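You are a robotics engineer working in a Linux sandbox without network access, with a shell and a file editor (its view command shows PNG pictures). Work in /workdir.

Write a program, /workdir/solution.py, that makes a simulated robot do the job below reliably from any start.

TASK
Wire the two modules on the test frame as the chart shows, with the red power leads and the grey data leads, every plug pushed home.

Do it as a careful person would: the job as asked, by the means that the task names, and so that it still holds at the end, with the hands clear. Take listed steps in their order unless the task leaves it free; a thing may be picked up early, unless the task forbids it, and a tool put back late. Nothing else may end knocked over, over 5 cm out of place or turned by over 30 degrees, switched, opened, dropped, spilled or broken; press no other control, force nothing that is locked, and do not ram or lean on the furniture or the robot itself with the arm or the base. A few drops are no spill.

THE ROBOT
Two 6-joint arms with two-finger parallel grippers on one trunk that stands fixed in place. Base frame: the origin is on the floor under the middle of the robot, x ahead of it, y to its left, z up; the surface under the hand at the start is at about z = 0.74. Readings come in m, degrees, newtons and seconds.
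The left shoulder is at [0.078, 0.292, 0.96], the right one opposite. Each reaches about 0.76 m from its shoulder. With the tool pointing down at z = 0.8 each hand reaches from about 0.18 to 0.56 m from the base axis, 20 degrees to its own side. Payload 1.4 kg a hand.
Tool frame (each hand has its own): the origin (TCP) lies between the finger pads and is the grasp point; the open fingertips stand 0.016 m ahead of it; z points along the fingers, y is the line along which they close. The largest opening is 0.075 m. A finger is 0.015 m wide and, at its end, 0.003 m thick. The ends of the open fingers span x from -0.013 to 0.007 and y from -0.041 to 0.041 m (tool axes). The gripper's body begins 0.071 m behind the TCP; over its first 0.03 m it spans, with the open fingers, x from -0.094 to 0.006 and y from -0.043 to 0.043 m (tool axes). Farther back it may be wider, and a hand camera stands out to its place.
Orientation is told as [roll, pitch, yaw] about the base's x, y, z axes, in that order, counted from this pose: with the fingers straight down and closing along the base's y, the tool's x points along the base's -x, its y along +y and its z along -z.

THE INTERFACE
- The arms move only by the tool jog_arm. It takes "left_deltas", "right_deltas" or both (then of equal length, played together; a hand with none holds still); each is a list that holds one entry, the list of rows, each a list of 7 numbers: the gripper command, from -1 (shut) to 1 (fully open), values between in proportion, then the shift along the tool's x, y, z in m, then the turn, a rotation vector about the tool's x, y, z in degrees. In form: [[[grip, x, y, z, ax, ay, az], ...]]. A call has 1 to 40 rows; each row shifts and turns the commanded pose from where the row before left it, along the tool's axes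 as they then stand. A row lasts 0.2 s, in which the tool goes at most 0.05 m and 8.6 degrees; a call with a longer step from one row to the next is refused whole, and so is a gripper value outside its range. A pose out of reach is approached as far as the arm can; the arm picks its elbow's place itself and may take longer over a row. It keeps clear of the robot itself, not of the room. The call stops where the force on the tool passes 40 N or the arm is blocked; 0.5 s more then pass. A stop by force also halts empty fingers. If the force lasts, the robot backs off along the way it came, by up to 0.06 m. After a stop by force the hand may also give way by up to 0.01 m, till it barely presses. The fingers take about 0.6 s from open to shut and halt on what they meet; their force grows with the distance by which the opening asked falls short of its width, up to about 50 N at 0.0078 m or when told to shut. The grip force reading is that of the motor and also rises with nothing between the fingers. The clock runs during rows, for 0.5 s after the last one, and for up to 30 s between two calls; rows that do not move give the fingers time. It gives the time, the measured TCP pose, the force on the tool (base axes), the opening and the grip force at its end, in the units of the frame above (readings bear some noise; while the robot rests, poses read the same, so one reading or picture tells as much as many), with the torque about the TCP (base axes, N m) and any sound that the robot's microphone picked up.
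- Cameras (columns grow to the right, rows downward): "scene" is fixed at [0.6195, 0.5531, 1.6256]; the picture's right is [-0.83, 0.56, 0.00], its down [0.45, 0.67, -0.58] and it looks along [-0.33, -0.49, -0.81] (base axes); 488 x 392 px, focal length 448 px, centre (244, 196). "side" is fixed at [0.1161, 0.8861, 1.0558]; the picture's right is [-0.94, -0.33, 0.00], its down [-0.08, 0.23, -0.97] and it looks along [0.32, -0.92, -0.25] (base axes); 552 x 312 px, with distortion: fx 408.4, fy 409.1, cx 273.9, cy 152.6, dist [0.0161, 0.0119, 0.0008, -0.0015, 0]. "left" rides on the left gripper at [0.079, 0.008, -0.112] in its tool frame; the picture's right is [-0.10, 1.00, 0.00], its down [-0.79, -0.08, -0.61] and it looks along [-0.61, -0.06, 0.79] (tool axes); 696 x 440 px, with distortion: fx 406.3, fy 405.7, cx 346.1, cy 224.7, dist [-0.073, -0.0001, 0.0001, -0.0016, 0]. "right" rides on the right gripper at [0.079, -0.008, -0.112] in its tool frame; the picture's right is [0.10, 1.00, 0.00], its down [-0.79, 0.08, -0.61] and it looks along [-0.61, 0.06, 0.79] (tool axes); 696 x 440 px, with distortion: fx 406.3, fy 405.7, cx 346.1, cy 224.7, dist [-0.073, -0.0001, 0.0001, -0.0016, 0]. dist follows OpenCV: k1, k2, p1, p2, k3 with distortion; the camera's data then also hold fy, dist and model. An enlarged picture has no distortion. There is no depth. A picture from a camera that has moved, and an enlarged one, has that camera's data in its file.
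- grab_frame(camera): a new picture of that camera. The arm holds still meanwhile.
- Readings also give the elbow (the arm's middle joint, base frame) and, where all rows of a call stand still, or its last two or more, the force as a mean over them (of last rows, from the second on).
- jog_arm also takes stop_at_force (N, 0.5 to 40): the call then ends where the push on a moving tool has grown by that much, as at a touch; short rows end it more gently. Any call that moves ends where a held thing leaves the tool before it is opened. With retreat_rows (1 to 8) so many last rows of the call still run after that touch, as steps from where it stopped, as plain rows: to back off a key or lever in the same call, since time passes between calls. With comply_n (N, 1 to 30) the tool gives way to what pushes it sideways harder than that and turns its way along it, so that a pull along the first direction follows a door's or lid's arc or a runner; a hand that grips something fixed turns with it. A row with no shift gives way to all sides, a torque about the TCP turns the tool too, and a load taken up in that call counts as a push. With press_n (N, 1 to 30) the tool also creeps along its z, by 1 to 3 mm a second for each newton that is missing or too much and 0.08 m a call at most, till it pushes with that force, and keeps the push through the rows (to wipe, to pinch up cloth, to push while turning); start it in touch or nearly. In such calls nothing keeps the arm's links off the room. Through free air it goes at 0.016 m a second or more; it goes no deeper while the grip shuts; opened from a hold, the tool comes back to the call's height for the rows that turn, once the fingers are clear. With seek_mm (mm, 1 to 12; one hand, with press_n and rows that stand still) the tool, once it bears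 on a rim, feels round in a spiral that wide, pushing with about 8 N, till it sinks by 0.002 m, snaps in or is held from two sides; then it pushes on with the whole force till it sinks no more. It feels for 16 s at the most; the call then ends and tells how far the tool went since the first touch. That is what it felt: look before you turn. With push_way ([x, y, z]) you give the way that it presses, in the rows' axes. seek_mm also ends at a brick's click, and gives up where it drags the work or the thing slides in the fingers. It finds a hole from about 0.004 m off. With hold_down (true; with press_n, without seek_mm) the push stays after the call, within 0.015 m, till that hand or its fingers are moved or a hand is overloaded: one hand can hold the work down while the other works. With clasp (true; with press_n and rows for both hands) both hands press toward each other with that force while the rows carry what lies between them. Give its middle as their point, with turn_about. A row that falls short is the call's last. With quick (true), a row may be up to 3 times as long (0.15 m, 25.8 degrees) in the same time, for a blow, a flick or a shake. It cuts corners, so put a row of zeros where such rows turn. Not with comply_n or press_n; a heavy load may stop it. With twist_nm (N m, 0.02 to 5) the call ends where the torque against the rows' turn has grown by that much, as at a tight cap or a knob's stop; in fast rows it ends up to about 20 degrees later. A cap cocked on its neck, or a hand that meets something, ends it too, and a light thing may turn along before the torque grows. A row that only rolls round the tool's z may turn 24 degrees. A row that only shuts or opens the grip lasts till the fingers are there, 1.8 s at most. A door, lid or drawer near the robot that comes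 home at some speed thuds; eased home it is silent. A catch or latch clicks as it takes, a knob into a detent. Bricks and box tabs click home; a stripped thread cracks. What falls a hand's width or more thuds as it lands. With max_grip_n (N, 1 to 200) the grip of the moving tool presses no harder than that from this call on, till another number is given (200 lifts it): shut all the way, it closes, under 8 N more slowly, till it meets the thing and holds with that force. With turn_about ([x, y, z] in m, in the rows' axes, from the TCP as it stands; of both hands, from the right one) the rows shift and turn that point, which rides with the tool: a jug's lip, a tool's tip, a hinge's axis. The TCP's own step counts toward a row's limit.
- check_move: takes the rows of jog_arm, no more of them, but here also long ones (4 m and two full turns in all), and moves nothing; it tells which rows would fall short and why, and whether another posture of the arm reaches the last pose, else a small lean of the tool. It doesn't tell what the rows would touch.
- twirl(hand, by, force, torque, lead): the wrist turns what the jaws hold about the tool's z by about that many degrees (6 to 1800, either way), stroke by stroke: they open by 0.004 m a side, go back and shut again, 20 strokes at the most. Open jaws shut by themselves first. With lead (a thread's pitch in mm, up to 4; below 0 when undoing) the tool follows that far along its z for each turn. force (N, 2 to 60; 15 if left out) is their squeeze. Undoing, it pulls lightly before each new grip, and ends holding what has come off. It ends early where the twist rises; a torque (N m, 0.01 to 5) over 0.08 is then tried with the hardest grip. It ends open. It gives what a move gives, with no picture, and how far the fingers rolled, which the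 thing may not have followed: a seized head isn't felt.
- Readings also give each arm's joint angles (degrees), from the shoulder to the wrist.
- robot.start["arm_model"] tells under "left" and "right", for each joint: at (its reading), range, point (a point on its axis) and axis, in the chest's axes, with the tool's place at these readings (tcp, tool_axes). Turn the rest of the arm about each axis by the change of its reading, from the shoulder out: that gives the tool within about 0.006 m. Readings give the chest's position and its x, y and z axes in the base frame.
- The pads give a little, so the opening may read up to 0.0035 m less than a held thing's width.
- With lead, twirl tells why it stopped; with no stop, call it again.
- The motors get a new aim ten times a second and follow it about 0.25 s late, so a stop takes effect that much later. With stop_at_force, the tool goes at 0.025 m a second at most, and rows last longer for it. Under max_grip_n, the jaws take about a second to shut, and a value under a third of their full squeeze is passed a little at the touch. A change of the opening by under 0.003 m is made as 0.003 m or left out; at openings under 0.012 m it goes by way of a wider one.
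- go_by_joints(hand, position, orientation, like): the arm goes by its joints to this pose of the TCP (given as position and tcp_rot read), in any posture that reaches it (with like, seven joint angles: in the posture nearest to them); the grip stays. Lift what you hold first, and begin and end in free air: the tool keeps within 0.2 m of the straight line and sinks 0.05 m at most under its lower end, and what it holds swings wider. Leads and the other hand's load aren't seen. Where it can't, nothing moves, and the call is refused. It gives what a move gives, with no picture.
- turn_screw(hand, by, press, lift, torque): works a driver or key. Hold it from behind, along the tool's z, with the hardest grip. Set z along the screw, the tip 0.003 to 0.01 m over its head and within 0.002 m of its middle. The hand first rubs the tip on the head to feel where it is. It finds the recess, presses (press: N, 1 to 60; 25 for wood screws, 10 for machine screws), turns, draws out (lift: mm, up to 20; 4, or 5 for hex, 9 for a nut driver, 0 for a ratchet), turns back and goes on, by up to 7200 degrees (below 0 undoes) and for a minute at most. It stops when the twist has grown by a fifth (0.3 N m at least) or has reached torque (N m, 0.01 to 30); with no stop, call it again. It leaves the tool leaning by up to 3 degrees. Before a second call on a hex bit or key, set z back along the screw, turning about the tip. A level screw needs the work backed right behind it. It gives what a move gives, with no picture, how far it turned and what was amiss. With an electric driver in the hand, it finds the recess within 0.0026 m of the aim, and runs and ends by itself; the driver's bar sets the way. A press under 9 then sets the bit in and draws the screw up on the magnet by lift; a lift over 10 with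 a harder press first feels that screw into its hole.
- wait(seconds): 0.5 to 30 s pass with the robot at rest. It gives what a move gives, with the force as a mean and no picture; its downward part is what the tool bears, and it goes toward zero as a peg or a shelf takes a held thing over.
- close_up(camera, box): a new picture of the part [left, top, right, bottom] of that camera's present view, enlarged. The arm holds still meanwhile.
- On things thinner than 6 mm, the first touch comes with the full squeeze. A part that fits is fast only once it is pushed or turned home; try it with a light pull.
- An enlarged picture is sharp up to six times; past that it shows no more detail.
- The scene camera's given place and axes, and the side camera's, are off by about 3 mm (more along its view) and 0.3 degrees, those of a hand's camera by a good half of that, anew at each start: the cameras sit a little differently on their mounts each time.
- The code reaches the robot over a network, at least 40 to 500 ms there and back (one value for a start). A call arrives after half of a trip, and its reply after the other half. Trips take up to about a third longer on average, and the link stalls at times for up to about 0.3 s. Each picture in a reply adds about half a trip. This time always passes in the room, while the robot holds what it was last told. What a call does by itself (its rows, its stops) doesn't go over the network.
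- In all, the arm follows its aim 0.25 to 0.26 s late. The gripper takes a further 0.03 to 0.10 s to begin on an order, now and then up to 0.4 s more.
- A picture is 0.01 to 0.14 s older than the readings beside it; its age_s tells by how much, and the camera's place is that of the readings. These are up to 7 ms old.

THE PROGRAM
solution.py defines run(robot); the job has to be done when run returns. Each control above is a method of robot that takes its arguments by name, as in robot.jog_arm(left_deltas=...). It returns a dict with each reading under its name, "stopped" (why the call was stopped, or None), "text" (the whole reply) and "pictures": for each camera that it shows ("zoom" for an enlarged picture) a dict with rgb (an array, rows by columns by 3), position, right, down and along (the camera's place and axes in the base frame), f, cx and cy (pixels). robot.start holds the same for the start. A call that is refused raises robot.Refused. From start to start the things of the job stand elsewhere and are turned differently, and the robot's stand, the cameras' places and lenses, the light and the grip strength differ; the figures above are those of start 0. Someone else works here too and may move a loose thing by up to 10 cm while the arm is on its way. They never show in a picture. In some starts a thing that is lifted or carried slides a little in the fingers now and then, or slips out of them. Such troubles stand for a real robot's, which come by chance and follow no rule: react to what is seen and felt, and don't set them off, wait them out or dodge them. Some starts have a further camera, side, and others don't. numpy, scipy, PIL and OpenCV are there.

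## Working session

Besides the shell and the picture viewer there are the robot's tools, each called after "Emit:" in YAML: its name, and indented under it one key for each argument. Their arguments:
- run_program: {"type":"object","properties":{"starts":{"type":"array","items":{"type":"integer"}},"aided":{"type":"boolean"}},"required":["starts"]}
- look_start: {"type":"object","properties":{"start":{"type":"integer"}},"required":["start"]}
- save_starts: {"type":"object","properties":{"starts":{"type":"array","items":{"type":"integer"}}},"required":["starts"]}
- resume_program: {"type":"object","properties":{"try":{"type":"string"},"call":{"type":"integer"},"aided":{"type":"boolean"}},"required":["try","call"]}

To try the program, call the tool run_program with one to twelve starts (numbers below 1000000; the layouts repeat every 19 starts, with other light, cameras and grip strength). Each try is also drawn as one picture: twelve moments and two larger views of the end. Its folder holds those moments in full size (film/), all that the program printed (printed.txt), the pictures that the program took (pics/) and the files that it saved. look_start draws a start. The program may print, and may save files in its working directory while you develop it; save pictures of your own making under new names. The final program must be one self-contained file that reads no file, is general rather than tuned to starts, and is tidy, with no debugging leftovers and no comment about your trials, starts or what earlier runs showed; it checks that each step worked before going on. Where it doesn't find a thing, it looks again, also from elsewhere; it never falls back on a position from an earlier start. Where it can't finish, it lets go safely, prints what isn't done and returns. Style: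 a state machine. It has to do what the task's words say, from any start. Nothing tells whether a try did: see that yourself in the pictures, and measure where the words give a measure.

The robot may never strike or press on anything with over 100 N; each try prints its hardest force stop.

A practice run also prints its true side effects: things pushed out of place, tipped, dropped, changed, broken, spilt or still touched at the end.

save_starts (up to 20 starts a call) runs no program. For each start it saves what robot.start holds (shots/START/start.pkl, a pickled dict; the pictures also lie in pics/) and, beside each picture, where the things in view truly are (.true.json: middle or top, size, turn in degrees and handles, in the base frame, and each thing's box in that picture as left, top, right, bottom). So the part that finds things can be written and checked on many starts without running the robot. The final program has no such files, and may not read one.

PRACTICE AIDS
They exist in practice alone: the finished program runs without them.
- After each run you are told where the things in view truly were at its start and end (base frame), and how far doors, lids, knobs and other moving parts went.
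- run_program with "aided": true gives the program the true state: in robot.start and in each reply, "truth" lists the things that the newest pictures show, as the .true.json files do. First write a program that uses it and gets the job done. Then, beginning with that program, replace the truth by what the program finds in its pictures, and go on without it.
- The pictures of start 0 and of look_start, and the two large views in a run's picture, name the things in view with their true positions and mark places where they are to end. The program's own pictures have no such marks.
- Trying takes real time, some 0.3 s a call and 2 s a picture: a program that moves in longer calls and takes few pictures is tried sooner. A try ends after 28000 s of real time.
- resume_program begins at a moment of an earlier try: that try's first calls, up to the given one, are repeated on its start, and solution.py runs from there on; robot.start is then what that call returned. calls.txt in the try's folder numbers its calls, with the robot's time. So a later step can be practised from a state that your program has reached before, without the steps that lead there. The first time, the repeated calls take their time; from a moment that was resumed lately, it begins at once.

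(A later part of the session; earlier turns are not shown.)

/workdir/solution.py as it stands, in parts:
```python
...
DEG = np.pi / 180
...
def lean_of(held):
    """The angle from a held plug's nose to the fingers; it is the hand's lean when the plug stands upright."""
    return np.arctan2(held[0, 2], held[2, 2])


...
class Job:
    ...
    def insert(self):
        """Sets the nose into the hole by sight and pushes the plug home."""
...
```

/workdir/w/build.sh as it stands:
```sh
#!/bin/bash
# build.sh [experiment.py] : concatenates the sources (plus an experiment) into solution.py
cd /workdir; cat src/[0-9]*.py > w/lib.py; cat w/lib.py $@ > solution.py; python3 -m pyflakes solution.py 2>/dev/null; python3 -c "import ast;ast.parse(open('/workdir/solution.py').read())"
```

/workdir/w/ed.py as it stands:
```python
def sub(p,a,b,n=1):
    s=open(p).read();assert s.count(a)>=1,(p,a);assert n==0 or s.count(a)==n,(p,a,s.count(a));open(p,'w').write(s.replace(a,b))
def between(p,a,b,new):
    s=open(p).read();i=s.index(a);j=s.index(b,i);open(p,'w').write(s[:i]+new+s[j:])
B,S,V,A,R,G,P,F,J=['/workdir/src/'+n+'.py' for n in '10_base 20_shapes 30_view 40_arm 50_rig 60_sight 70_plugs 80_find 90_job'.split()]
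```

```bash
cd /workdir; sed -n 290,400p src/90_job.py
```

```text
                return self.calibrate
        raise Setback("the test frame isn't to be seen")

    def calibrate(self):
        """Learns how each arm's readings differ from the truth."""
        rig = self.rig
        for arm in rig.arms.values():
            self.take_over(arm)
            if arm.opening < 0.07:
                rig.set_opening(arm, 0.075)
            view = rig.look(arm, apply(arm.tool, box_corners(-20, 10, -62, 62, -20, 20)), blocking=False)
            arm.mount = inverse(fit_fingers(view, arm).pose) @ arm.camera
            arm.grip, side = -1.0, SIDE[arm.hand]
            for (roll, pitch, yaw), (x, y, z) in CALIBRATION_POSES:
                self.travel(self.frame @ pose(tool_axes(roll, pitch, yaw * side), (x, y * side, z)), 0.02, 0.04)
                self.sight_frame()
        self.calibrated = True
        return self.choose

    def choose(self):
        """Decides what to do next."""
        self.slides = self.pivots = self.presented = 0
        if self.setbacks > MOST_SETBACKS or self.verified:
            return self.finish
        if not self.calibrated:
            return self.locate
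        if not self.open_leads or self.rig.heard.count("pop") > self.pops:
            return self.verify
        if self.lead not in self.open_leads:
            self.lead = self.open_leads[0]
        if len(self.used) < 2:
            return self.survey
        self.source, self.socket = min(itertools.product(self.used, self.missing),
                                       key=lambda way: gap(*(seat(self.frame, socket, 0) for socket in way))[0])
        return self.grip

    def survey(self):
        """Finds the loose plugs of the lead's kind, and picks the one to take."""
        count = 4 - sum(SOCKETS[socket][0] == self.kind for socket in self.plugged)
        before, plugs, own = self.loose, [], self.rig.arms[OWN_HAND[self.kind]]
        self.loose = plugs
        self.find_plugs(own, count)
        if not plugs or self.used and loose_end(plugs, before, count) is None:
            self.find_plugs(self.rig.other(own), count)
        self.surveys += 1
        if self.used:
            pick = loose_end(plugs, before, count)
            if pick is None or self.surveys > 2:
                return self.start_over
        elif plugs:
            pick = int(np.argmin([gap(plug, seat(self.frame, self.lead[0], 0))[0] + 0.3 * (plug[0, 2] > 0)
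                                  + sum(gap(plug, other)[0] < 10 * MM for other in self.picked) for plug in plugs]))
        else:
            raise Setback(f"no loose {self.kind} plug is to be seen")
        self.plug = plugs.pop(pick)
        self.tangle = None if self.used else crossing(self.plug, plugs)
        self.picked.append(self.plug)
        self.take_over(self.rig.arms["left" if self.plug[1, 3] > -0.08 * SIDE[OWN_HAND[self.kind]] else "right"])
        return self.inspect

    def inspect(self):
        """Takes a close look at the plug and plans the grasp."""
        arm, terrain, shape = self.arm, self.terrain, SHAPES[self.kind, False]
        place, heading = place_of(self.plug), attitude(self.plug)[0]
        tool = viewpoint(arm, terrain, place, np.clip(wrapped(heading - np.pi), -60 * DEG, 60 * DEG))
        if tool is None:
            return self.pass_over
        arm.grip = 1.0
        self.travel(tool, 0.05)
        view = self.rig.look(arm, cube(place, 32))
        fit = fit_lying(view, shape, place, heading + np.arange(-24, 25, 12) * DEG)
        if fit is not None and fit.support < 0.8:
            fit = max(fit, fit_lying(view, shape, place, ALL_HEADINGS) or fit, key=merit)
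        if fit is None or fit.support < 0.6:
            raise Setback("the plug isn't where it was seen")
        self.plug = fit.pose
        tether = [place_of(seat(self.frame, socket, 0)) for socket in self.used]
        for backward in (False,) if self.used else (False, True):
            self.backward = backward
            self.grasp = plan_grasp(arm, terrain, self.target, self.kind)
            if self.grasp:
                return self.take
            self.sliding = self.slides < 3 and plan_slide(arm, terrain, self.target, self.kind, tether)
            if self.sliding:
                return self.slide
        return self.pass_over

    def pass_over(self):
        """Gives up on a plug that the hand can't get at."""
        if self.used:
            return self.start_over
        raise Setback("the hand can't get at the plug")

    def start_over(self):
        """Has the lead unplugged and laid out anew, as its loose end can't be told or taken."""
        self.source, self.socket, self.tangle = self.used[0], None, None
        self.fresh_starts += 1
        if self.fresh_starts > MOST_FRESH_STARTS:
            return self.finish
        return self.grip

    def slide(self):
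        """Slides a hemmed-in plug out into the open under the shut fingertips, pressing harder after failures."""
        rig, arm = self.rig, self.arm
        self.slides += 1
        (tool, way), force = self.sliding, min(TOUCH + self.surveys - 1, 2 * TOUCH)
        arm.grip = -1.0
        self.travel(shift(0, 0, 0.012) @ tool, 0.01, 0.02)
        self.check(rig.move(arm, shift(0, 0, 0.004) @ tool, stride=0.004))
        self.check(rig.move(arm, tool, stride=0.004))
        down = (arm.tool[:3, :3].T @ -Z).tolist()
```

```bash
cd /workdir; cat src/70_plugs.py
```

```text
# ---------------------------------------------------------------- plugs: their poses, and how to take them

HINGE_X = -2 * MM  # where along the hand's x a plug's hinge is put
PIVOT_SLIP = {"power": (2, 0, 1.8), "data": (2, 0, -1.9)}  # how a plug shifts in the fingers as it is turned (mm)
HOLE = np.array([-0.7, 0.15]) * MM  # where a nose that is in its hole appears to be, in the seat's axes
FINGER_REST = np.array([5.5, 0, 10]) * MM  # where the fingers rest on a box's edge while a plug is turned


def cube(place, half):
    """The corners of a cube of this half size (mm) round a place."""
    return np.array(place) + box_corners(-half, half, -half, half, -half, half)


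def lying(place, heading, tilt=0.0, roll=0.0):
    """Pose of a plug whose nose has this heading and dips by the tilt."""
    return pose(turn(Z * heading) @ turn(Y * tilt) @ np.c_[Z, -Y, X] @ turn(Z * roll), place)


def attitude(plug):
    """Heading, tilt and roll of a plug's pose."""
    return np.arctan2(plug[1, 2], plug[0, 2]), -np.arcsin(plug[2, 2]), np.arctan2(-plug[2, 1], plug[2, 0])


def wrapped(angle):
    return (angle + np.pi) % (2 * np.pi) - np.pi


def lean_of(held):
    """The angle from a held plug's nose to the fingers; it is the hand's lean when the plug stands upright."""
    return np.arctan2(held[0, 2], held[2, 2])


def trails(plugs):
    """Points of the table where these plugs and their cables lie, if those run straight."""
    lengths = np.outer(np.linspace(0, -0.18, 19), Z)
    return np.reshape([apply(lying(place_of(plug), attitude(plug)[0]), lengths)[:, :2] for plug in plugs], (-1, 2))


def barely_held(shape, held):
    """Whether a held plug has slid so far that its inmost corner is at the edge of the pads."""
    x, _, z = apply(held, shape.hinge) / MM
    return z > 14 or z - x > 18


def merit(fit):
    return fit.support * fit.amount ** 0.3


def level_spread(plug, tipping, turning, sideways, height):
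    """Covariance of a lying plug's pose, from standard deviations about and along level axes (degrees, mm)."""
    level = adjoint(pose(plug[:3, :3].T))
    return level @ spread((tipping, tipping, turning), (sideways, sideways, height)) @ level.T


def fit_plug(view, outline, candidates, reach, covariance, expected=None, count=4, resting=False):
    """The best fit of a plug that is within reach (mm) of one of the candidate poses; None if none shows."""
    millimetre = view.focal[0] * MM / view.depth(place_of(candidates[0]))
    blur = max(1.2, min(0.8, 0.06 * reach + 0.1) * millimetre)
    starts = [where for _, where in best_slide(view, outline, candidates, reach * millimetre, blur, count)]
    reaches = np.maximum(np.array([2.2, 1.5, 1.0, 0.7, 0.5]) * millimetre, 2.5)
    if resting:
        starts += [Fit(view, outline, start, level_spread(start, 0.3, 10, 6, 0.5), reaches[[0, 0, 1, 2]]).pose
                   for start in starts]
    fits = [Fit(view, outline, start, covariance, reaches[2 * (k >= count):], expected)
            for k, start in enumerate(starts)]
    return max(fits, key=merit, default=None)


def fit_lying(view, shape, place, headings, tilts=(0, 16), rolls=np.arange(0, 180, 22.5)):
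    """A plug that lies near this place, rolled and tilted in any way."""
    candidates = [lying(place, heading, tilt * DEG, roll * DEG)
                  for heading, tilt, roll in itertools.product(headings, tilts, rolls)]
    fit = fit_plug(view, shape.outline, candidates, 15, spread(15, 8), count=6, resting=True)
    if fit is None or not fit.amount:
        return None
    height = apply(fit.pose, shape.corners)[:, 2].min() - TABLE_Z
    sight = unit(place_of(fit.pose) - view.eye)
    rested = pose(place=sight * -(height + 0.4 * MM) / sight[2]) @ fit.pose
    if height < 6 * MM or fit.support < 0.8:
        return fit_plug(view, shape.outline, [rested], 1.5, spread(8, 2), rested)
    return fit


def fit_held(view, outline, tool, held, play):
    """A plug between the fingers, near where it is thought to be held.

    The play tells how far it may be off: in lean (degrees), across the line of sight and along it (mm).
    """
    turning, sliding, sinking = play
    centred = pose(turn(Y * lean_of(held)), held[:3, 3] * (1, 0, 1))
    sight = unit((centred[:3, 3] - apply(inverse(tool), view.eye)) * (1, 0, 1))
    axes = adjoint(pose(centred[:3, :3].T @ np.c_[np.cross(Y, sight), Y, sight]))
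    covariance = axes @ spread((1.5, turning, 1.5), (sliding, 1, sinking)) @ axes.T
    steps = int(np.ceil(turning / 3))
    candidates = [tool @ pose(place=sight * depth * MM) @ centred @ pose(turn(Y * 5 * step * DEG))
                  for step in range(-steps, steps + 1) for depth in ((-sinking, 0, sinking) if sinking > 3 else (0,))]
    return fit_plug(view, outline, candidates, 2 * sliding + 1, covariance, tool @ centred)


class Terrain:
    """What the hand has to keep clear of: blocks that stand on the table, each in axes of its own."""

    # The wall, the chart on its stand and the table's far side, in the test frame's axes.
    ROOM = [(-300, 900, -900, -482, 900), (225, 900, -330, 330, 30), (255, 900, -330, 330, 100),
            (300, 900, -330, 330, 270), (-200, 900, 480, 900, 45)]

    def __init__(self, frame=None, seated=(), loose=()):
        self.blocks = [(ROBOT_AXES, block) for block in (PLATFORM, *SHOULDERS)]
        if frame is not None:
            self.blocks += [(frame, block) for block in (*BOXES.values(), PLATE, PANELS, *self.ROOM)]
        for kind, (x, y, z) in map(SOCKETS.get, seated):
            self.blocks.append((frame, (x - 6.5, x + 6.5, y - BODY[kind][1], y + BODY[kind][1], z + 24)))
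            self.blocks.append((frame, (x - 4, x + 4, y - 4, y + 4, z + 38)))
        for plug in loose:
            self.blocks.append((pose(turn(Z * attitude(plug)[0]), (*plug[:2, 3], TABLE_Z)), (-13, 19, -11, 11, 13)))

    def clearance(self, points):
        """The least distance of these points from any block or the table."""
        least = (points[:, 2].min() - TABLE_Z) / MM + 2
        for where, (x0, x1, y0, y1, top) in self.blocks:
            x, y, z = apply(inverse(where), points).T / MM
            least = min(least, np.maximum.reduce([x0 - x, x - x1, y0 - y, y - y1, z - top]).min())
        return least * MM

    def hides(self, eye, points):
        """Which of the points lie in a block or behind one, as seen from the eye."""
        hidden = np.zeros(len(points), bool)
        for where, (x0, x1, y0, y1, top) in self.blocks:
            local = inverse(where)
            hidden |= hidden_by_box(apply(local, eye) / MM, apply(local, points) / MM, (x0, y0, -9), (x1, y1, top))
        return hidden

    def room_for(self, tool, opening):
        """The hand's clearance at this pose."""
        return self.clearance(apply(tool, hand_points(round(opening, 3))))

    def raised(self, tool, opening, clearance):
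        """The tool's pose, raised till the hand has this clearance (by 0.1 m at most)."""
        for height in np.arange(0, 0.1, 0.005):
            if self.room_for(shift(0, 0, height) @ tool, opening) >= clearance:
                break
        return shift(0, 0, height) @ tool


class Grasp:
    """A way to take a lying plug: across which faces, and with how much of a lean toward its nose."""

    PLAY = 12 * MM

    def __init__(self, plug, kind, quarter, lean, depth):
        self.shape = SHAPES[kind, quarter % 2 == 1]
        self.quarter, self.lean, self.depth = quarter, lean, depth
        self.opening = self.shape.width + self.PLAY
        self.plug = plug @ pose(turn(Z * quarter * np.pi / 2))
        heading, tilt, self.roll = attitude(self.plug)
        self.followed = np.clip(self.roll, -28 * DEG, 28 * DEG)
        axes = turn(Y * (90 - lean) * DEG)
        lowest = (np.array([(5, 0, 16), (-6, 0, 16), (-16.8, 0, 5)]) * MM @ axes[:, 0]).min()
        x = HINGE_X - (axes @ self.shape.hinge)[0]
        self.held = pose(axes, (x, 0, (lowest + depth * MM - x * axes[0, 0]) / axes[2, 0]))
        self.tool = lying(plug[:3, 3], heading, tilt, self.followed) @ inverse(self.held)


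def plan_grasp(arm, terrain, plug, kind, leans=range(50, -16, -5), spare=0.0):
    """The best grasp that is within reach and clear, with room to spare beside the fingers; None if there is none."""
    ways = []
    for quarter in range(4):
        roll = abs(attitude(plug @ pose(turn(Z * quarter * np.pi / 2)))[2]) / DEG
        ways += [(min(lean, 30) + 0.1 * lean + 6 * depth - 1.5 * roll - 15 * (quarter % 2), quarter, lean, depth)
                 for lean, depth in itertools.product(leans, (4.5, 3)) if roll < 60]
    for _, *way in sorted(ways, reverse=True):
        grasp = Grasp(plug, kind, *way)
        heel = apply(grasp.tool, [(-0.093, side * 0.055, -0.053) for side in (-1, 1)])
        if (heel[:, 2].min() > TABLE_Z + 8 * MM
                and all(terrain.room_for(grasp.tool, grasp.opening + wider) > 2 * MM for wider in {0.0, 2 * spare})
                and arm.aim(grasp.tool)[2] > 3 * DEG):
            return grasp
    return None


def plan_slide(arm, terrain, plug, kind, tether):
    """How to slide a plug, under the shut fingertips, to where it can be taken; None if there is no way.

    Gives the hand's pose on the plug and the shift. The tether is where the lead's other end is plugged in, if it is.
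    """
    skin = apply(plug, SHAPES[kind, False].skin)
    here, top = place_of(plug), np.r_[plug[:2, 3], skin[:, 2].max()]
    least = min(terrain.clearance(skin + 1 * MM * Z), 1 * MM) - 0.5 * MM
    ways = [turn(Z * angle * DEG) @ X * length * MM
            for length in (30, 45, 60, 80, 110, 150, 190) for angle in range(0, 360, 20)]

    def cost(way):
        pull = [np.linalg.norm(here + way - end) - max(np.linalg.norm(here - end), 0.13) for end in tether]
        return np.linalg.norm(way) + max([0] + pull)

    for way in sorted(ways, key=cost):
        goal = lying(np.r_[(here + way)[:2], TABLE_Z + 6.5 * MM], attitude(plug)[0])
        if (all(terrain.clearance(skin + 1 * MM * Z + way * part) > least for part in np.linspace(0.1, 1, 10))
                and plan_grasp(arm, terrain, goal, kind, (10, -5), 8 * MM)):
            for pitch, roll, yaw in itertools.product((-5, -20, 15, -35), (0, 15, -15), (0, 30, -30, 60, -60, 90, -90)):
                tool = pose(tool_axes(roll, pitch, yaw), top) @ shift(-2 * MM, 0, -16.5 * MM)
                path = [pose(place=way * part) @ tool for part in np.linspace(0, 1, 5)]
                if (all(terrain.room_for(shift(0, 0, 3 * MM) @ each, 0) > 2.5 * MM for each in path)
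                        and all(arm.aim(each)[2] > 3 * DEG for each in path[::4])):
                    return tool, way
    return None


def plan_pivot(arm, terrain, frame, shape, held, wanted):
    """How to turn a held plug toward the wanted lean against the back of a box; None if there is no room.

    The nose meets the wall first; then the fingers come to rest on the wall's top edge and rock upright
    on it. Gives the hand's poses before they touch, those after, and the plug's pose in the hand at the end.
    """
    hinge = apply(held, shape.hinge) * (1, 0, 1)
    corners = np.array([(shape.nose[0], 0, 20), (shape.body[0], 0, 12)]) * MM - shape.hinge

    def out(tilt):
        return (corners @ turn(Y * tilt)[0]).max()

    def lean_on_wall(pitch):
        tilts = np.arange(-10, 60) * DEG
        return pitch + np.interp((FINGER_REST - hinge) @ turn(-Y * pitch)[0], list(map(out, tilts)), tilts)

    def hand(edge, pitch, point):
        return frame @ pose(tool_axes(0, -pitch / DEG, 0), edge) @ shift(*-point)

    def paths(edge, pitches):
        first, last = lean_of(held) - pitches[0], lean_on_wall(pitches[0]) - pitches[0]
        tilts = np.linspace(first, last, 2 + int(abs(first - last) / (8 * DEG)))
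        drops = np.array([corners[0] @ turn(Y * tilt)[2] for tilt in tilts])
        deepest = drops[-1] - (FINGER_REST - hinge) @ turn(-Y * pitches[0])[2]
        depths = np.interp(tilts, [last, max(last, 30 * DEG) + DEG], [deepest, 13 * MM])
        free = [hand(edge + (out(tilt) + 3 * MM * (tilt == first), 0, drop - depth), pitches[0], hinge)
                for tilt, drop, depth in zip(tilts[:-1], drops, depths)]
        return free, [hand(edge, pitch, FINGER_REST) for pitch in pitches]

    here = apply(inverse(frame), arm.tool[:3, 3])
    edges = [np.array([x1, y, top]) * MM for _, x1, y0, y1, top in (BOXES["supply"], BOXES["sender"])
             for y in np.arange(y0 + 18, y1 - 16, 6)]
    least = next((pitch for pitch in np.arange(-18, 30) * DEG if lean_on_wall(pitch) >= wanted), 30 * DEG)
    for end in least + np.arange(0, 22, 3) * DEG:
        start = max(end, min(lean_of(held) - 42 * DEG, 45 * DEG))
        pitches = np.linspace(start, end, 2 + int((start - end) / (9 * DEG)))
        for edge in sorted(edges, key=lambda edge: abs(edge[1] - here[1])):
            free, resting = paths(edge, pitches)
            if all(terrain.room_for(pose(place=4 * MM * frame[:3, 0]) @ tool, shape.width) > 1 * MM
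                   and arm.aim(tool)[2] > 2 * DEG for tool in (resting[0], resting[-1])):
                slipped = hinge + np.array(PIVOT_SLIP[shape.kind]) * MM
                swing = pose(turn(Y * (lean_on_wall(end) - lean_of(held))), slipped)
                return free, resting, swing @ shift(*-hinge) @ held
    return None


def viewpoint(arm, terrain, place, yaw):
    """A pose of the open hand from which its camera sees this place well, or None."""
    for turned, pitch in itertools.product((yaw, yaw / 2, 0), (0, -15, 15, 25, 35, -30)):
        tool = pose(tool_axes(0, pitch, turned / DEG), place) @ shift(0.014, 0, -0.065)
        tool = terrain.raised(tool, 0.075, 12 * MM)
        eye = apply(tool, arm.mount[:3, 3])
        if (not terrain.hides(eye, place + box_corners(-10, 10, -10, 10, 8, 10)).any()
                and terrain.room_for(tool, 0.075) > 10 * MM and arm.aim(tool)[2] > 3 * DEG):
            return tool
    return None


def resting_pose(arm, middle):
    """Where a hand is out of the other one's way, if the work lies at this y."""
    return pose(tool_axes(0, 0, 0), (0.22, 0.5 * middle + 0.33 * SIDE[arm.hand], 1.02))


def free_place(arm, terrain, frame, shape, held, sockets, loose, liked):
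    """The hand's pose for laying a held plug down: in the clear, in reach of its other end, and near a liked place."""
    best, best_score = None, -np.inf
    for pitch in {np.clip(90 - lean_of(held) / DEG, -30, most) for most in (30, 8)}:
        axes = tool_axes(0, pitch, 0)
        drop = min(apply(pose(axes) @ held, shape.corners)[:, 2].min(), -17 * MM)
        for x, y in itertools.product(np.arange(-130, 141, 20) * MM, np.arange(0, 381, 20) * MM):
            place = apply(frame, (x, y * SIDE[arm.hand], 2 * MM - drop))
            tool = pose(axes, place)
            away = cdist(place[:2] + np.outer((0, 0.04, 0.08, 0.12), (1, 0)), trails(loose)).min(initial=0.05)
            taut = max([np.linalg.norm(place - place_of(seat(frame, socket, 0))) - 0.24 for socket in sockets] + [0])
            room = min(terrain.room_for(shift(0, 0, 0.04) @ tool, 0.075), 0.04)
            score = 2 * away - 4 * taut + room - 0.2 * np.linalg.norm(place[:2] - liked) + 0.001 * pitch
            if score > best_score and terrain.room_for(tool, 0.06) > 0 and arm.aim(tool)[2] > 3 * DEG:
                best, best_score = tool, score
    return best


def seat(frame, socket, yaw):
    """Pose of a plug that is home in the socket, for a hand of this yaw (degrees)."""
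    return frame @ pose(tool_axes(0, 0, yaw), (np.array(SOCKETS[socket][1]) + (0, 0, 12)) * MM)


def likeliest_hole(rims):
    """Where to set the nose down, in the seat's axes, after it has met the rim at these places."""
    spots = np.stack(np.meshgrid(np.arange(-4, 4.1, 0.2), np.arange(-2, 2.05, 0.1)), -1) * MM
    chance = np.exp(-0.5 * (((spots - HOLE) / (0.9 * MM, 0.4 * MM)) ** 2).sum(-1))
    for rim in rims:
        chance *= np.where((np.abs(spots - rim[:2]) < (0.9 * MM, 0.45 * MM)).all(-1), 0.2, 1)
    return spots.reshape(-1, 2)[cv2.GaussianBlur(chance, (0, 0), 2.5).argmax()]


def upright_grip(lean):
    """Pose in the hand of a plug that is held for pushing in."""
    axes = turn(Y * lean)
    return pose(axes, np.array([-1, 0, 16]) * MM - axes[:, 2] * 4 * MM)


def least_lean(arm, where):
    """The least lean at which the arm reaches a seat and the space over it."""
    for lean in np.arange(6, 60, 2) * DEG:
        if all(arm.aim(shift(0, 0, up) @ where @ inverse(upright_grip(lean)))[2] > 6 * DEG for up in (0, 0.035)):
            return lean
    return np.pi / 2
```

```bash
cd /workdir; python3 - <<'E'
import sys; sys.path.insert(0,'w')
from ed import *
sub(P,"""    for end in least + np.arange(0, 22, 3) * DEG:
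        start = max(end, min(lean_of(held) - 42 * DEG, 45 * DEG))
""","""    for steepest, end in itertools.product((45 * DEG, 40 * DEG), least + np.arange(0, 22, 3) * DEG):
        start = max(end, min(lean_of(held) - 42 * DEG, steepest))
""")
import random
random.seed(4242)
out=[]
for k in range(19*3):
    while True:
        n=random.randrange(1000,999999)
        if n%19==k%19: break
    out.append(n)
print(out)
E
w/build.sh; cp solution.py backup_lib.py; awk 'length>120' solution.py | wc -l; cat w/x0.py | head -80; cat w/s
```

```text
[436886, 139157, 180768, 353802, 337406, 763634, 699263, 110701, 909633, 398382, 907051, 27637, 541645, 707801, 786690, 854084, 979656, 952753, 250875, 773433, 873146, 114040, 701464, 215217, 24857, 936649, 945580, 619237, 197989, 908039, 710972, 631781, 627963, 420142, 383663, 431658, 39556, 353703, 582027, 164997, 444051, 903491, 852819, 561816, 310751, 360760, 541793, 989035, 218149, 62863, 676013, 849085, 869587, 69669, 614666, 103624, 65397]
0
LIMIT=1400
#!/bin/bash
# s RUN [starts...] : summaries, with insertions shortened unless FULL=1
cd /workdir; r=$1; shift; for d in $(if [ $# -gt 0 ]; then for k in $@; do echo runs/${r}_start$k; done; else ls -d runs/${r}_start*; fi); do echo "== ${d#runs/} $(cat $d/sum.txt)"; done | python3 -c "
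import sys,re,os
last=None
for l in sys.stdin:
    if not os.environ.get('FULL'):
        l=re.sub(r'\(-?[\d.]+,-?[\d.]+\) (\* )?t-?[\d.]+,-?[\d.]+,',r'\1t',l);l=re.sub(r'\|-?\d*','',l);l=re.sub(r' f[789]\.\d','',l)
    l=l.replace('the plug ','').replace('stopped in row','row');print(l.rstrip()[:420])"
```

Emit:
run_program:
  starts: [436886,139157,180768,353802,337406,763634,699263,110701,909633,398382,907051,27637]

```text
start 436886: the program ran to its end; ended at 1174 s after 856 calls; force stops 0; side effects: none; picture: runs/060_start436886/film.png
truly, at the start (base frame, m): red power lead middle [0.411, 0.375, 0.743]; power plug middle [0.296, 0.388, 0.746], turned -86.0 degrees; power plug middle [0.299, 0.346, 0.746], turned -86.0 degrees; red power lead middle [0.39, 0.228, 0.743]; power plug middle [0.293, 0.249, 0.746], turned -116.0 degrees; power plug middle [0.274, 0.212, 0.746], turned -116.0 degrees; grey data lead middle [0.495, -0.204, 0.743]; data plug middle [0.387, -0.182, 0.746], turned -99.0 degrees; data plug middle [0.381, -0.223, 0.746], turned -99.0 degrees; grey data lead middle [0.336, -0.208, 0.744]; data plug middle [0.247, -0.153, 0.746], turned -64.0 degrees; data plug middle [0.266, -0.19, 0.746], turned -64.0 degrees; relay middle [0.355, 0.545, 0.752], turned -89.0 degrees; wiring chart middle [0.71, -0.032, 0.873], turned -102.0 degrees; fuse middle [0.275, 0.595, 0.752], turned -87.0 degrees; receiver card middle [0.355, 0.62, 0.749], turned -94.0 degrees
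truly, at the end (base frame, m): red power lead middle [0.459, 0.186, 0.875]; power plug middle [0.372, 0.163, 0.794], turned -90.0 degrees; power plug middle [0.472, 0.122, 0.789], turned -90.0 degrees; red power lead middle [0.475, 0.056, 0.807]; power plug middle [0.472, -0.042, 0.789], turned -90.0 degrees; power plug middle [0.372, 0.067, 0.793], turned -91.0 degrees; grey data lead middle [0.513, 0.037, 0.799]; data plug middle [0.472, -0.09, 0.789], turned -89.0 degrees; data plug middle [0.472, 0.17, 0.789], turned -91.0 degrees; grey data lead middle [0.478, -0.069, 0.831]; data plug middle [0.372, -0.081, 0.787], turned -89.0 degrees; data plug middle [0.473, 0.006, 0.79], turned -90.0 degrees; relay middle [0.355, 0.545, 0.752], turned -89.0 degrees; fuse middle [0.275, 0.595, 0.752], turned -87.0 degrees; receiver card middle [0.355, 0.62, 0.749], turned -94.0 degrees; hub board middle [0.435, 0.625, 0.75], turned -87.0 degrees
Setback: the fingers hold too little of the plug
Setback: the plug isn't where it was seen
Setback: the plug isn't where it was seen
All leads are plugged in.

start 139157: the program ran to its end; ended at 1196 s after 858 calls; force stops 0; side effects: none; picture: runs/060_start139157/film.png
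truly, at the start (base frame, m): red power lead middle [0.401, 0.383, 0.744]; power plug middle [0.306, 0.449, 0.746], turned -116.0 degrees; power plug middle [0.288, 0.411, 0.746], turned -113.0 degrees; red power lead middle [0.427, 0.318, 0.744]; power plug middle [0.315, 0.286, 0.746], turned -66.0 degrees; power plug middle [0.334, 0.25, 0.746], turned -62.0 degrees; grey data lead middle [0.308, -0.136, 0.745]; data plug middle [0.212, -0.069, 0.746], turned -95.0 degrees; data plug middle [0.208, -0.111, 0.746], turned -95.0 degrees; grey data lead middle [0.311, -0.211, 0.743]; data plug middle [0.192, -0.219, 0.746], turned -55.0 degrees; data plug middle [0.215, -0.254, 0.746], turned -55.0 degrees; wiring chart middle [0.66, 0.105, 0.873], turned -79.0 degrees; relay middle [0.305, 0.545, 0.752], turned -89.0 degrees
truly, at the end (base frame, m): red power lead middle [0.376, 0.115, 0.895]; power plug middle [0.322, 0.163, 0.793], turned -90.0 degrees; power plug middle [0.421, 0.123, 0.79], turned -89.0 degrees; red power lead middle [0.424, 0.034, 0.801]; power plug middle [0.422, -0.042, 0.789], turned -88.0 degrees; power plug middle [0.322, 0.067, 0.793], turned -91.0 degrees; grey data lead middle [0.465, 0.032, 0.806]; data plug middle [0.422, 0.17, 0.789], turned -90.0 degrees; data plug middle [0.422, -0.09, 0.789], turned -89.0 degrees; grey data lead middle [0.424, -0.075, 0.835]; data plug middle [0.322, -0.081, 0.787], turned -89.0 degrees; data plug middle [0.422, 0.006, 0.789], turned -90.0 degrees; relay middle [0.305, 0.545, 0.752], turned -89.0 degrees; hub board middle [0.385, 0.625, 0.75], turned -87.0 degrees
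Setback: the fingers hold too little of the plug
All leads are plugged in.

start 180768: the program ran to its end; ended at 887 s after 623 calls; force stops 0; side effects: none; picture: runs/060_start180768/film.png
truly, at the start (base frame, m): red power lead middle [0.472, 0.27, 0.743]; power plug middle [0.37, 0.324, 0.746], turned -108.0 degrees; power plug middle [0.357, 0.284, 0.746], turned -108.0 degrees; red power lead middle [0.532, 0.179, 0.743]; power plug middle [0.43, 0.224, 0.746], turned -100.0 degrees; power plug middle [0.423, 0.183, 0.746], turned -100.0 degrees; grey data lead middle [0.357, -0.25, 0.743]; data plug middle [0.238, -0.247, 0.746], turned -65.0 degrees; data plug middle [0.256, -0.285, 0.746], turned -65.0 degrees; grey data lead middle [0.546, -0.347, 0.743]; data plug middle [0.435, -0.383, 0.746], turned -62.0 degrees; data plug middle [0.456, -0.42, 0.746], turned -62.0 degrees; relay middle [0.355, 0.445, 0.752], turned -89.0 degrees; wiring chart middle [0.701, -0.007, 0.873], turned -90.0 degrees
truly, at the end (base frame, m): red power lead middle [0.456, 0.082, 0.88]; power plug middle [0.373, 0.063, 0.793], turned -89.0 degrees; power plug middle [0.472, 0.022, 0.789], turned -89.0 degrees; red power lead middle [0.478, -0.075, 0.813]; power plug middle [0.472, -0.142, 0.789], turned -88.0 degrees; power plug middle [0.372, -0.033, 0.793], turned -90.0 degrees; grey data lead middle [0.474, -0.177, 0.83]; data plug middle [0.372, -0.181, 0.787], turned -89.0 degrees; data plug middle [0.472, -0.094, 0.789], turned -90.0 degrees; grey data lead middle [0.508, -0.061, 0.818]; data plug middle [0.472, -0.19, 0.789], turned -89.0 degrees; data plug middle [0.472, 0.07, 0.789], turned -91.0 degrees; relay middle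 [0.355, 0.445, 0.752], turned -89.0 degrees; hub board middle [0.435, 0.525, 0.75], turned -87.0 degrees
All leads are plugged in.

start 353802: the program ran to its end; ended at 925 s after 578 calls; force stops 0; side effects: none; picture: runs/060_start353802/film.png
truly, at the start (base frame, m): red power lead middle [0.33, 0.305, 0.743]; power plug middle [0.219, 0.343, 0.746], turned -102.0 degrees; power plug middle [0.215, 0.301, 0.746], turned -97.0 degrees; red power lead middle [0.293, 0.18, 0.743]; power plug middle [0.18, 0.186, 0.746], turned -84.0 degrees; power plug middle [0.18, 0.141, 0.746], turned -74.0 degrees; grey data lead middle [0.453, -0.263, 0.743]; data plug middle [0.338, -0.245, 0.746], turned -88.0 degrees; data plug middle [0.339, -0.287, 0.746], turned -88.0 degrees; grey data lead middle [0.48, -0.396, 0.743]; data plug middle [0.364, -0.398, 0.746], turned -79.0 degrees; data plug middle [0.373, -0.439, 0.746], turned -79.0 degrees; relay middle [0.305, 0.495, 0.752], turned -89.0 degrees; wiring chart middle [0.692, -0.092, 0.873], turned -98.0 degrees
truly, at the end (base frame, m): red power lead middle [0.405, 0.131, 0.88]; power plug middle [0.322, 0.113, 0.793], turned -90.0 degrees; power plug middle [0.422, 0.072, 0.789], turned -90.0 degrees; red power lead middle [0.422, -0.009, 0.805]; power plug middle [0.422, -0.092, 0.789], turned -88.0 degrees; power plug middle [0.323, 0.017, 0.793], turned -89.0 degrees; grey data lead middle [0.457, -0.011, 0.823]; data plug middle [0.422, -0.14, 0.789], turned -89.0 degrees; data plug middle [0.422, 0.12, 0.789], turned -91.0 degrees; grey data lead middle [0.405, -0.044, 0.809]; data plug middle [0.322, -0.131, 0.787], turned -89.0 degrees; data plug middle [0.422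, -0.044, 0.789], turned -89.0 degrees; relay middle [0.305, 0.495, 0.752], turned -89.0 degrees; fuse middle [0.225, 0.545, 0.752], turned -87.0 degrees; receiver card middle [0.305, 0.57, 0.749], turned -94.0 degrees; fuse middle [0.225, 0.6, 0.752], turned -91.0 degrees
All leads are plugged in.

start 337406: the program ran to its end; ended at 966 s after 676 calls; force stops 1, the hardest at 43 N; side effects: none; picture: runs/060_start337406/film.png
truly, at the start (base frame, m): red power lead middle [0.52, 0.306, 0.743]; power plug middle [0.416, 0.358, 0.746], turned -106.0 degrees; power plug middle [0.404, 0.318, 0.746], turned -106.0 degrees; red power lead middle [0.586, 0.239, 0.743]; power plug middle [0.47, 0.25, 0.746], turned -85.0 degrees; power plug middle [0.474, 0.208, 0.746], turned -85.0 degrees; grey data lead middle [0.382, -0.2, 0.745]; data plug middle [0.297, -0.143, 0.746], turned -60.0 degrees; data plug middle [0.319, -0.179, 0.746], turned -60.0 degrees; grey data lead middle [0.514, -0.418, 0.743]; data plug middle [0.426, -0.342, 0.746], turned -121.0 degrees; data plug middle [0.405, -0.378, 0.746], turned -121.0 degrees; relay middle [0.405, 0.495, 0.752], turned -89.0 degrees
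truly, at the end (base frame, m): red power lead middle [0.506, 0.132, 0.88]; power plug middle [0.423, 0.113, 0.793], turned -90.0 degrees; power plug middle [0.522, 0.072, 0.789], turned -90.0 degrees; red power lead middle [0.527, -0.019, 0.811]; power plug middle [0.522, -0.092, 0.789], turned -88.0 degrees; power plug middle [0.422, 0.017, 0.793], turned -91.0 degrees; grey data lead middle [0.511, -0.029, 0.803]; data plug middle [0.522, 0.12, 0.789], turned -91.0 degrees; data plug middle [0.522, -0.14, 0.789], turned -91.0 degrees; grey data lead middle [0.494, -0.036, 0.817]; data plug middle [0.422, -0.131, 0.787], turned -89.0 degrees; data plug middle [0.522, -0.044, 0.789], turned -90.0 degrees; fuse middle [0.325, 0.545, 0.752], turned -87.0 degrees; relay middle [0.405, 0.495, 0.752], turned -89.0 degrees; receiver card middle [0.405, 0.57, 0.749], turned -94.0 degrees
All leads are plugged in.

start 763634: the program ran to its end; ended at 994 s after 577 calls; force stops 0; side effects: none; picture: runs/060_start763634/film.png
truly, at the start (base frame, m): red power lead middle [0.446, 0.267, 0.743]; power plug middle [0.36, 0.345, 0.746], turned -122.0 degrees; power plug middle [0.338, 0.31, 0.746], turned -122.0 degrees; red power lead middle [0.323, 0.195, 0.743]; power plug middle [0.209, 0.216, 0.746], turned -90.0 degrees; power plug middle [0.209, 0.175, 0.746], turned -90.0 degrees; grey data lead middle [0.325, -0.25, 0.743]; data plug middle [0.215, -0.214, 0.746], turned -98.0 degrees; data plug middle [0.209, -0.256, 0.746], turned -98.0 degrees; grey data lead middle [0.311, -0.401, 0.743]; data plug middle [0.211, -0.343, 0.746], turned -109.0 degrees; data plug middle [0.197, -0.383, 0.746], turned -109.0 degrees; wiring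 chart middle [0.684, 0.107, 0.873], turned -80.0 degrees; relay middle [0.305, 0.495, 0.752], turned -89.0 degrees
truly, at the end (base frame, m): red power lead middle [0.406, 0.131, 0.881]; power plug middle [0.322, 0.113, 0.793], turned -91.0 degrees; power plug middle [0.422, 0.072, 0.789], turned -89.0 degrees; red power lead middle [0.418, -0.012, 0.809]; power plug middle [0.422, -0.092, 0.789], turned -88.0 degrees; power plug middle [0.322, 0.017, 0.793], turned -90.0 degrees; grey data lead middle [0.456, -0.011, 0.817]; data plug middle [0.422, -0.14, 0.789], turned -89.0 degrees; data plug middle [0.422, 0.12, 0.789], turned -91.0 degrees; grey data lead middle [0.421, -0.064, 0.832]; data plug middle [0.322, -0.131, 0.787], turned -89.0 degrees; data plug middle [0.422, -0.044, 0.789], turned -90.0 degrees; relay middle [0.305, 0.495, 0.752], turned -89.0 degrees; hub board middle [0.385, 0.575, 0.75], turned -87.0 degrees
All leads are plugged in.

start 699263: the program ran to its end; ended at 1452 s after 843 calls; force stops 0; side effects: none; picture: runs/060_start699263/film.png
truly, at the start (base frame, m): red power lead middle [0.566, 0.333, 0.743]; power plug middle [0.453, 0.308, 0.746], turned -67.0 degrees; power plug middle [0.469, 0.27, 0.746], turned -67.0 degrees; red power lead middle [0.419, 0.172, 0.743]; power plug middle [0.304, 0.185, 0.746], turned -86.0 degrees; power plug middle [0.307, 0.143, 0.746], turned -86.0 degrees; grey data lead middle [0.603, -0.3, 0.743]; data plug middle [0.493, -0.262, 0.746], turned -99.0 degrees; data plug middle [0.487, -0.304, 0.746], turned -99.0 degrees; grey data lead middle [0.54, -0.37, 0.743]; data plug middle [0.424, -0.37, 0.746], turned -80.0 degrees; data plug middle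 [0.431, -0.411, 0.746], turned -80.0 degrees; relay middle [0.405, 0.445, 0.752], turned -89.0 degrees; fuse middle [0.325, 0.495, 0.752], turned -87.0 degrees
truly, at the end (base frame, m): red power lead middle [0.5, 0.073, 0.888]; power plug middle [0.422, 0.063, 0.793], turned -90.0 degrees; power plug middle [0.522, 0.022, 0.789], turned -90.0 degrees; red power lead middle [0.52, -0.08, 0.792]; power plug middle [0.522, -0.142, 0.789], turned 91.0 degrees; power plug middle [0.422, -0.033, 0.793], turned -90.0 degrees; grey data lead middle [0.56, -0.06, 0.807]; data plug middle [0.522, -0.19, 0.789], turned -89.0 degrees; data plug middle [0.522, 0.07, 0.789], turned -91.0 degrees; grey data lead middle [0.526, -0.124, 0.822]; data plug middle [0.422, -0.181, 0.787], turned -90.0 degrees; data plug middle [0.522, -0.094, 0.789], turned -90.0 degrees; fuse middle [0.325, 0.495, 0.752], turned -87.0 degrees; relay middle [0.405, 0.445, 0.752], turned -89.0 degrees; hub board middle [0.485, 0.525, 0.75], turned -87.0 degrees
Setback: the plug isn't where it was seen
Setback: the plug isn't where it was seen
All leads are plugged in.

start 110701: the program ran to its end; ended at 868 s after 630 calls; force stops 1, the hardest at 42 N; side effects: none; picture: runs/060_start110701/film.png
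truly, at the start (base frame, m): red power lead middle [0.422, 0.229, 0.743]; power plug middle [0.321, 0.285, 0.746], turned -109.0 degrees; power plug middle [0.307, 0.246, 0.746], turned -109.0 degrees; red power lead middle [0.345, 0.158, 0.743]; power plug middle [0.229, 0.152, 0.746], turned -77.0 degrees; power plug middle [0.239, 0.111, 0.746], turned -77.0 degrees; grey data lead middle [0.392, -0.334, 0.743]; data plug middle [0.277, -0.325, 0.746], turned -84.0 degrees; data plug middle [0.281, -0.366, 0.746], turned -84.0 degrees; grey data lead middle [0.299, -0.431, 0.743]; data plug middle [0.196, -0.377, 0.746], turned -107.0 degrees; data plug middle [0.184, -0.417, 0.746], turned -107.0 degrees; relay middle [0.305, 0.395, 0.752], turned -89.0 degrees; wiring chart middle [0.665, -0.112, 0.873], turned -87.0 degrees; fuse middle [0.225, 0.445, 0.752], turned -87.0 degrees
truly, at the end (base frame, m): red power lead middle [0.403, 0.027, 0.884]; power plug middle [0.322, 0.013, 0.793], turned -90.0 degrees; power plug middle [0.422, -0.028, 0.789], turned -90.0 degrees; red power lead middle [0.411, -0.106, 0.807]; power plug middle [0.422, -0.192, 0.789], turned -88.0 degrees; power plug middle [0.322, -0.083, 0.793], turned -90.0 degrees; grey data lead middle [0.456, -0.111, 0.823]; data plug middle [0.422, -0.24, 0.789], turned -89.0 degrees; data plug middle [0.422, 0.02, 0.789], turned -91.0 degrees; grey data lead middle [0.428, -0.186, 0.835]; data plug middle [0.322, -0.231, 0.787], turned -89.0 degrees; data plug middle [0.422, -0.144, 0.789], turned -89.0 degrees; relay middle [0.305, 0.395, 0.752], turned -89.0 degrees; fuse middle [0.225, 0.445, 0.752], turned -87.0 degrees; receiver card middle [0.305, 0.47, 0.749], turned -94.0 degrees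; fuse middle [0.225, 0.5, 0.752], turned -91.0 degrees
All leads are plugged in.

start 909633: the program ran to its end; ended at 845 s after 626 calls; force stops 0; side effects: none; picture: runs/060_start909633/film.png
truly, at the start (base frame, m): red power lead middle [0.364, 0.458, 0.743]; power plug middle [0.257, 0.413, 0.746], turned -57.0 degrees; power plug middle [0.281, 0.378, 0.746], turned -57.0 degrees; red power lead middle [0.308, 0.26, 0.743]; power plug middle [0.192, 0.256, 0.746], turned -78.0 degrees; power plug middle [0.201, 0.215, 0.746], turned -78.0 degrees; grey data lead middle [0.306, -0.192, 0.743]; data plug middle [0.201, -0.146, 0.746], turned -106.0 degrees; data plug middle [0.189, -0.187, 0.746], turned -106.0 degrees; grey data lead middle [0.423, -0.313, 0.743]; data plug middle [0.329, -0.244, 0.746], turned -116.0 degrees; data plug middle [0.311, -0.282, 0.746], turned -116.0 degrees; wiring chart middle [0.673, 0.108, 0.873], turned -98.0 degrees; relay middle [0.305, 0.545, 0.752], turned -89.0 degrees
truly, at the end (base frame, m): red power lead middle [0.407, 0.184, 0.878]; power plug middle [0.322, 0.163, 0.793], turned -90.0 degrees; power plug middle [0.422, 0.122, 0.789], turned -90.0 degrees; red power lead middle [0.422, 0.034, 0.811]; power plug middle [0.422, -0.042, 0.79], turned -88.0 degrees; power plug middle [0.322, 0.067, 0.793], turned -90.0 degrees; grey data lead middle [0.404, 0.004, 0.811]; data plug middle [0.322, -0.081, 0.787], turned -89.0 degrees; data plug middle [0.422, 0.006, 0.789], turned -91.0 degrees; grey data lead middle [0.46, 0.04, 0.817]; data plug middle [0.422, -0.09, 0.789], turned -89.0 degrees; data plug middle [0.422, 0.17, 0.789], turned -91.0 degrees; relay middle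 [0.305, 0.545, 0.752], turned -89.0 degrees; hub board middle [0.385, 0.625, 0.75], turned -87.0 degrees
All leads are plugged in.

start 398382: the program ran to its end; ended at 965 s after 684 calls; force stops 1, the hardest at 43 N; side effects: none; picture: runs/060_start398382/film.png
truly, at the start (base frame, m): red power lead middle [0.353, 0.358, 0.743]; power plug middle [0.239, 0.335, 0.746], turned -68.0 degrees; power plug middle [0.255, 0.296, 0.746], turned -68.0 degrees; red power lead middle [0.283, 0.173, 0.745]; power plug middle [0.218, 0.141, 0.746], turned -111.0 degrees; power plug middle [0.203, 0.101, 0.746], turned -111.0 degrees; grey data lead middle [0.363, -0.203, 0.743]; data plug middle [0.244, -0.204, 0.746], turned -65.0 degrees; data plug middle [0.262, -0.242, 0.746], turned -65.0 degrees; grey data lead middle [0.481, -0.403, 0.743]; data plug middle [0.383, -0.341, 0.746], turned -112.0 degrees; data plug middle [0.368, -0.38, 0.746], turned -112.0 degrees; wiring chart middle [0.676, 0.027, 0.873], turned -84.0 degrees; relay middle [0.305, 0.495, 0.752], turned -89.0 degrees
truly, at the end (base frame, m): red power lead middle [0.405, 0.131, 0.882]; power plug middle [0.323, 0.113, 0.793], turned -90.0 degrees; power plug middle [0.422, 0.072, 0.789], turned -90.0 degrees; red power lead middle [0.409, -0.009, 0.794]; power plug middle [0.422, -0.092, 0.789], turned -91.0 degrees; power plug middle [0.322, 0.017, 0.793], turned -91.0 degrees; grey data lead middle [0.458, -0.01, 0.811]; data plug middle [0.422, -0.14, 0.789], turned -89.0 degrees; data plug middle [0.422, 0.12, 0.789], turned -91.0 degrees; grey data lead middle [0.421, -0.06, 0.817]; data plug middle [0.323, -0.131, 0.787], turned -90.0 degrees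; data plug middle [0.422, -0.044, 0.789], turned -89.0 degrees; relay middle [0.305, 0.495, 0.752], turned -89.0 degrees; fuse middle [0.225, 0.545, 0.752], turned -87.0 degrees; receiver card middle [0.305, 0.57, 0.749], turned -94.0 degrees; fuse middle [0.225, 0.6, 0.752], turned -91.0 degrees
All leads are plugged in.

start 907051: the program ran to its end; ended at 1205 s after 691 calls; force stops 0; side effects: none; picture: runs/060_start907051/film.png
truly, at the start (base frame, m): red power lead middle [0.535, 0.412, 0.743]; power plug middle [0.419, 0.407, 0.746], turned -77.0 degrees; power plug middle [0.429, 0.366, 0.746], turned -77.0 degrees; red power lead middle [0.355, 0.199, 0.743]; power plug middle [0.239, 0.2, 0.746], turned -80.0 degrees; power plug middle [0.246, 0.159, 0.746], turned -80.0 degrees; grey data lead middle [0.456, -0.229, 0.743]; data plug middle [0.34, -0.238, 0.746], turned -75.0 degrees; data plug middle [0.351, -0.278, 0.746], turned -75.0 degrees; grey data lead middle [0.367, -0.329, 0.743]; data plug middle [0.268, -0.266, 0.746], turned -110.0 degrees; data plug middle [0.254, -0.305, 0.746], turned -110.0 degrees; relay middle [0.355, 0.495, 0.752], turned -89.0 degrees
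truly, at the end (base frame, m): red power lead middle [0.451, 0.124, 0.888]; power plug middle [0.372, 0.113, 0.793], turned -91.0 degrees; power plug middle [0.472, 0.072, 0.789], turned -90.0 degrees; red power lead middle [0.478, -0.011, 0.809]; power plug middle [0.472, -0.092, 0.789], turned -88.0 degrees; power plug middle [0.372, 0.017, 0.793], turned -91.0 degrees; grey data lead middle [0.517, -0.002, 0.814]; data plug middle [0.472, -0.14, 0.789], turned -90.0 degrees; data plug middle [0.472, 0.12, 0.789], turned -91.0 degrees; grey data lead middle [0.462, -0.046, 0.813]; data plug middle [0.372, -0.131, 0.787], turned -89.0 degrees; data plug middle [0.472, -0.044, 0.789], turned -90.0 degrees; relay middle [0.355, 0.495, 0.752], turned -89.0 degrees; fuse middle [0.275, 0.545, 0.752], turned -87.0 degrees; fuse middle [0.275, 0.6, 0.752], turned -91.0 degrees; receiver card middle [0.355, 0.57, 0.749], turned -94.0 degrees
Setback: the plug isn't where it was seen
Setback: the plug isn't where it was seen
All leads are plugged in.

start 27637: the program ran to its end; ended at 1182 s after 747 calls; force stops 1, the hardest at 41 N; side effects: none; picture: runs/060_start27637/film.png
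truly, at the start (base frame, m): red power lead middle [0.379, 0.304, 0.743]; power plug middle [0.299, 0.387, 0.746], turned -126.0 degrees; power plug middle [0.274, 0.353, 0.746], turned -126.0 degrees; red power lead middle [0.37, 0.237, 0.747]; power plug middle [0.275, 0.292, 0.746], turned -119.0 degrees; power plug middle [0.254, 0.256, 0.746], turned -119.0 degrees; grey data lead middle [0.479, -0.168, 0.745]; data plug middle [0.363, -0.165, 0.746], turned -77.0 degrees; data plug middle [0.372, -0.206, 0.746], turned -77.0 degrees; grey data lead middle [0.449, -0.222, 0.743]; data plug middle [0.346, -0.274, 0.746], turned -53.0 degrees; data plug middle [0.371, -0.308, 0.746], turned -53.0 degrees; wiring chart middle [0.731, 0.155, 0.873], turned -89.0 degrees; relay middle [0.355, 0.545, 0.752], turned -89.0 degrees
truly, at the end (base frame, m): red power lead middle [0.454, 0.178, 0.884]; power plug middle [0.372, 0.163, 0.793], turned -91.0 degrees; power plug middle [0.472, 0.122, 0.789], turned -90.0 degrees; red power lead middle [0.467, 0.035, 0.803]; power plug middle [0.472, -0.042, 0.789], turned -89.0 degrees; power plug middle [0.373, 0.067, 0.793], turned -91.0 degrees; grey data lead middle [0.458, 0.019, 0.805]; data plug middle [0.472, -0.09, 0.789], turned -91.0 degrees; data plug middle [0.472, 0.17, 0.789], turned -91.0 degrees; grey data lead middle [0.444, 0.016, 0.833]; data plug middle [0.372, -0.081, 0.787], turned -89.0 degrees; data plug middle [0.472, 0.006, 0.789], turned -90.0 degrees; relay middle [0.355, 0.545, 0.752], turned -89.0 degrees; fuse middle [0.275, 0.595, 0.752], turned -87.0 degrees; receiver card middle [0.355, 0.62, 0.749], turned -94.0 degrees; fuse middle [0.275, 0.65, 0.752], turned -91.0 degrees
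All leads are plugged in.
```

```bash
cd /workdir; ls runs/060_start436886 runs/060_start436886/film; ls runs/060_start436886/pics | tail -12; du -sh runs; ls runs | wc -l
```

```text
runs/060_start436886:
calls.txt
film
film.png
pics
printed.txt
solution.py

runs/060_start436886/film:
00_0s.png
01_38s.png
02_87s.png
03_124s.png
04_194s.png
05_272s.png
06_424s.png
07_583s.png
08_719s.png
09_842s.png
10_1039s.png
11_1174s.png
908_zoom.json
908_zoom.png
909_zoom.json
909_zoom.png
911_zoom.json
911_zoom.png
912_zoom.json
912_zoom.png
914_zoom.json
914_zoom.png
915_zoom.json
915_zoom.png
2.5G	runs
136
```

View /workdir/runs/060_start436886/film.png

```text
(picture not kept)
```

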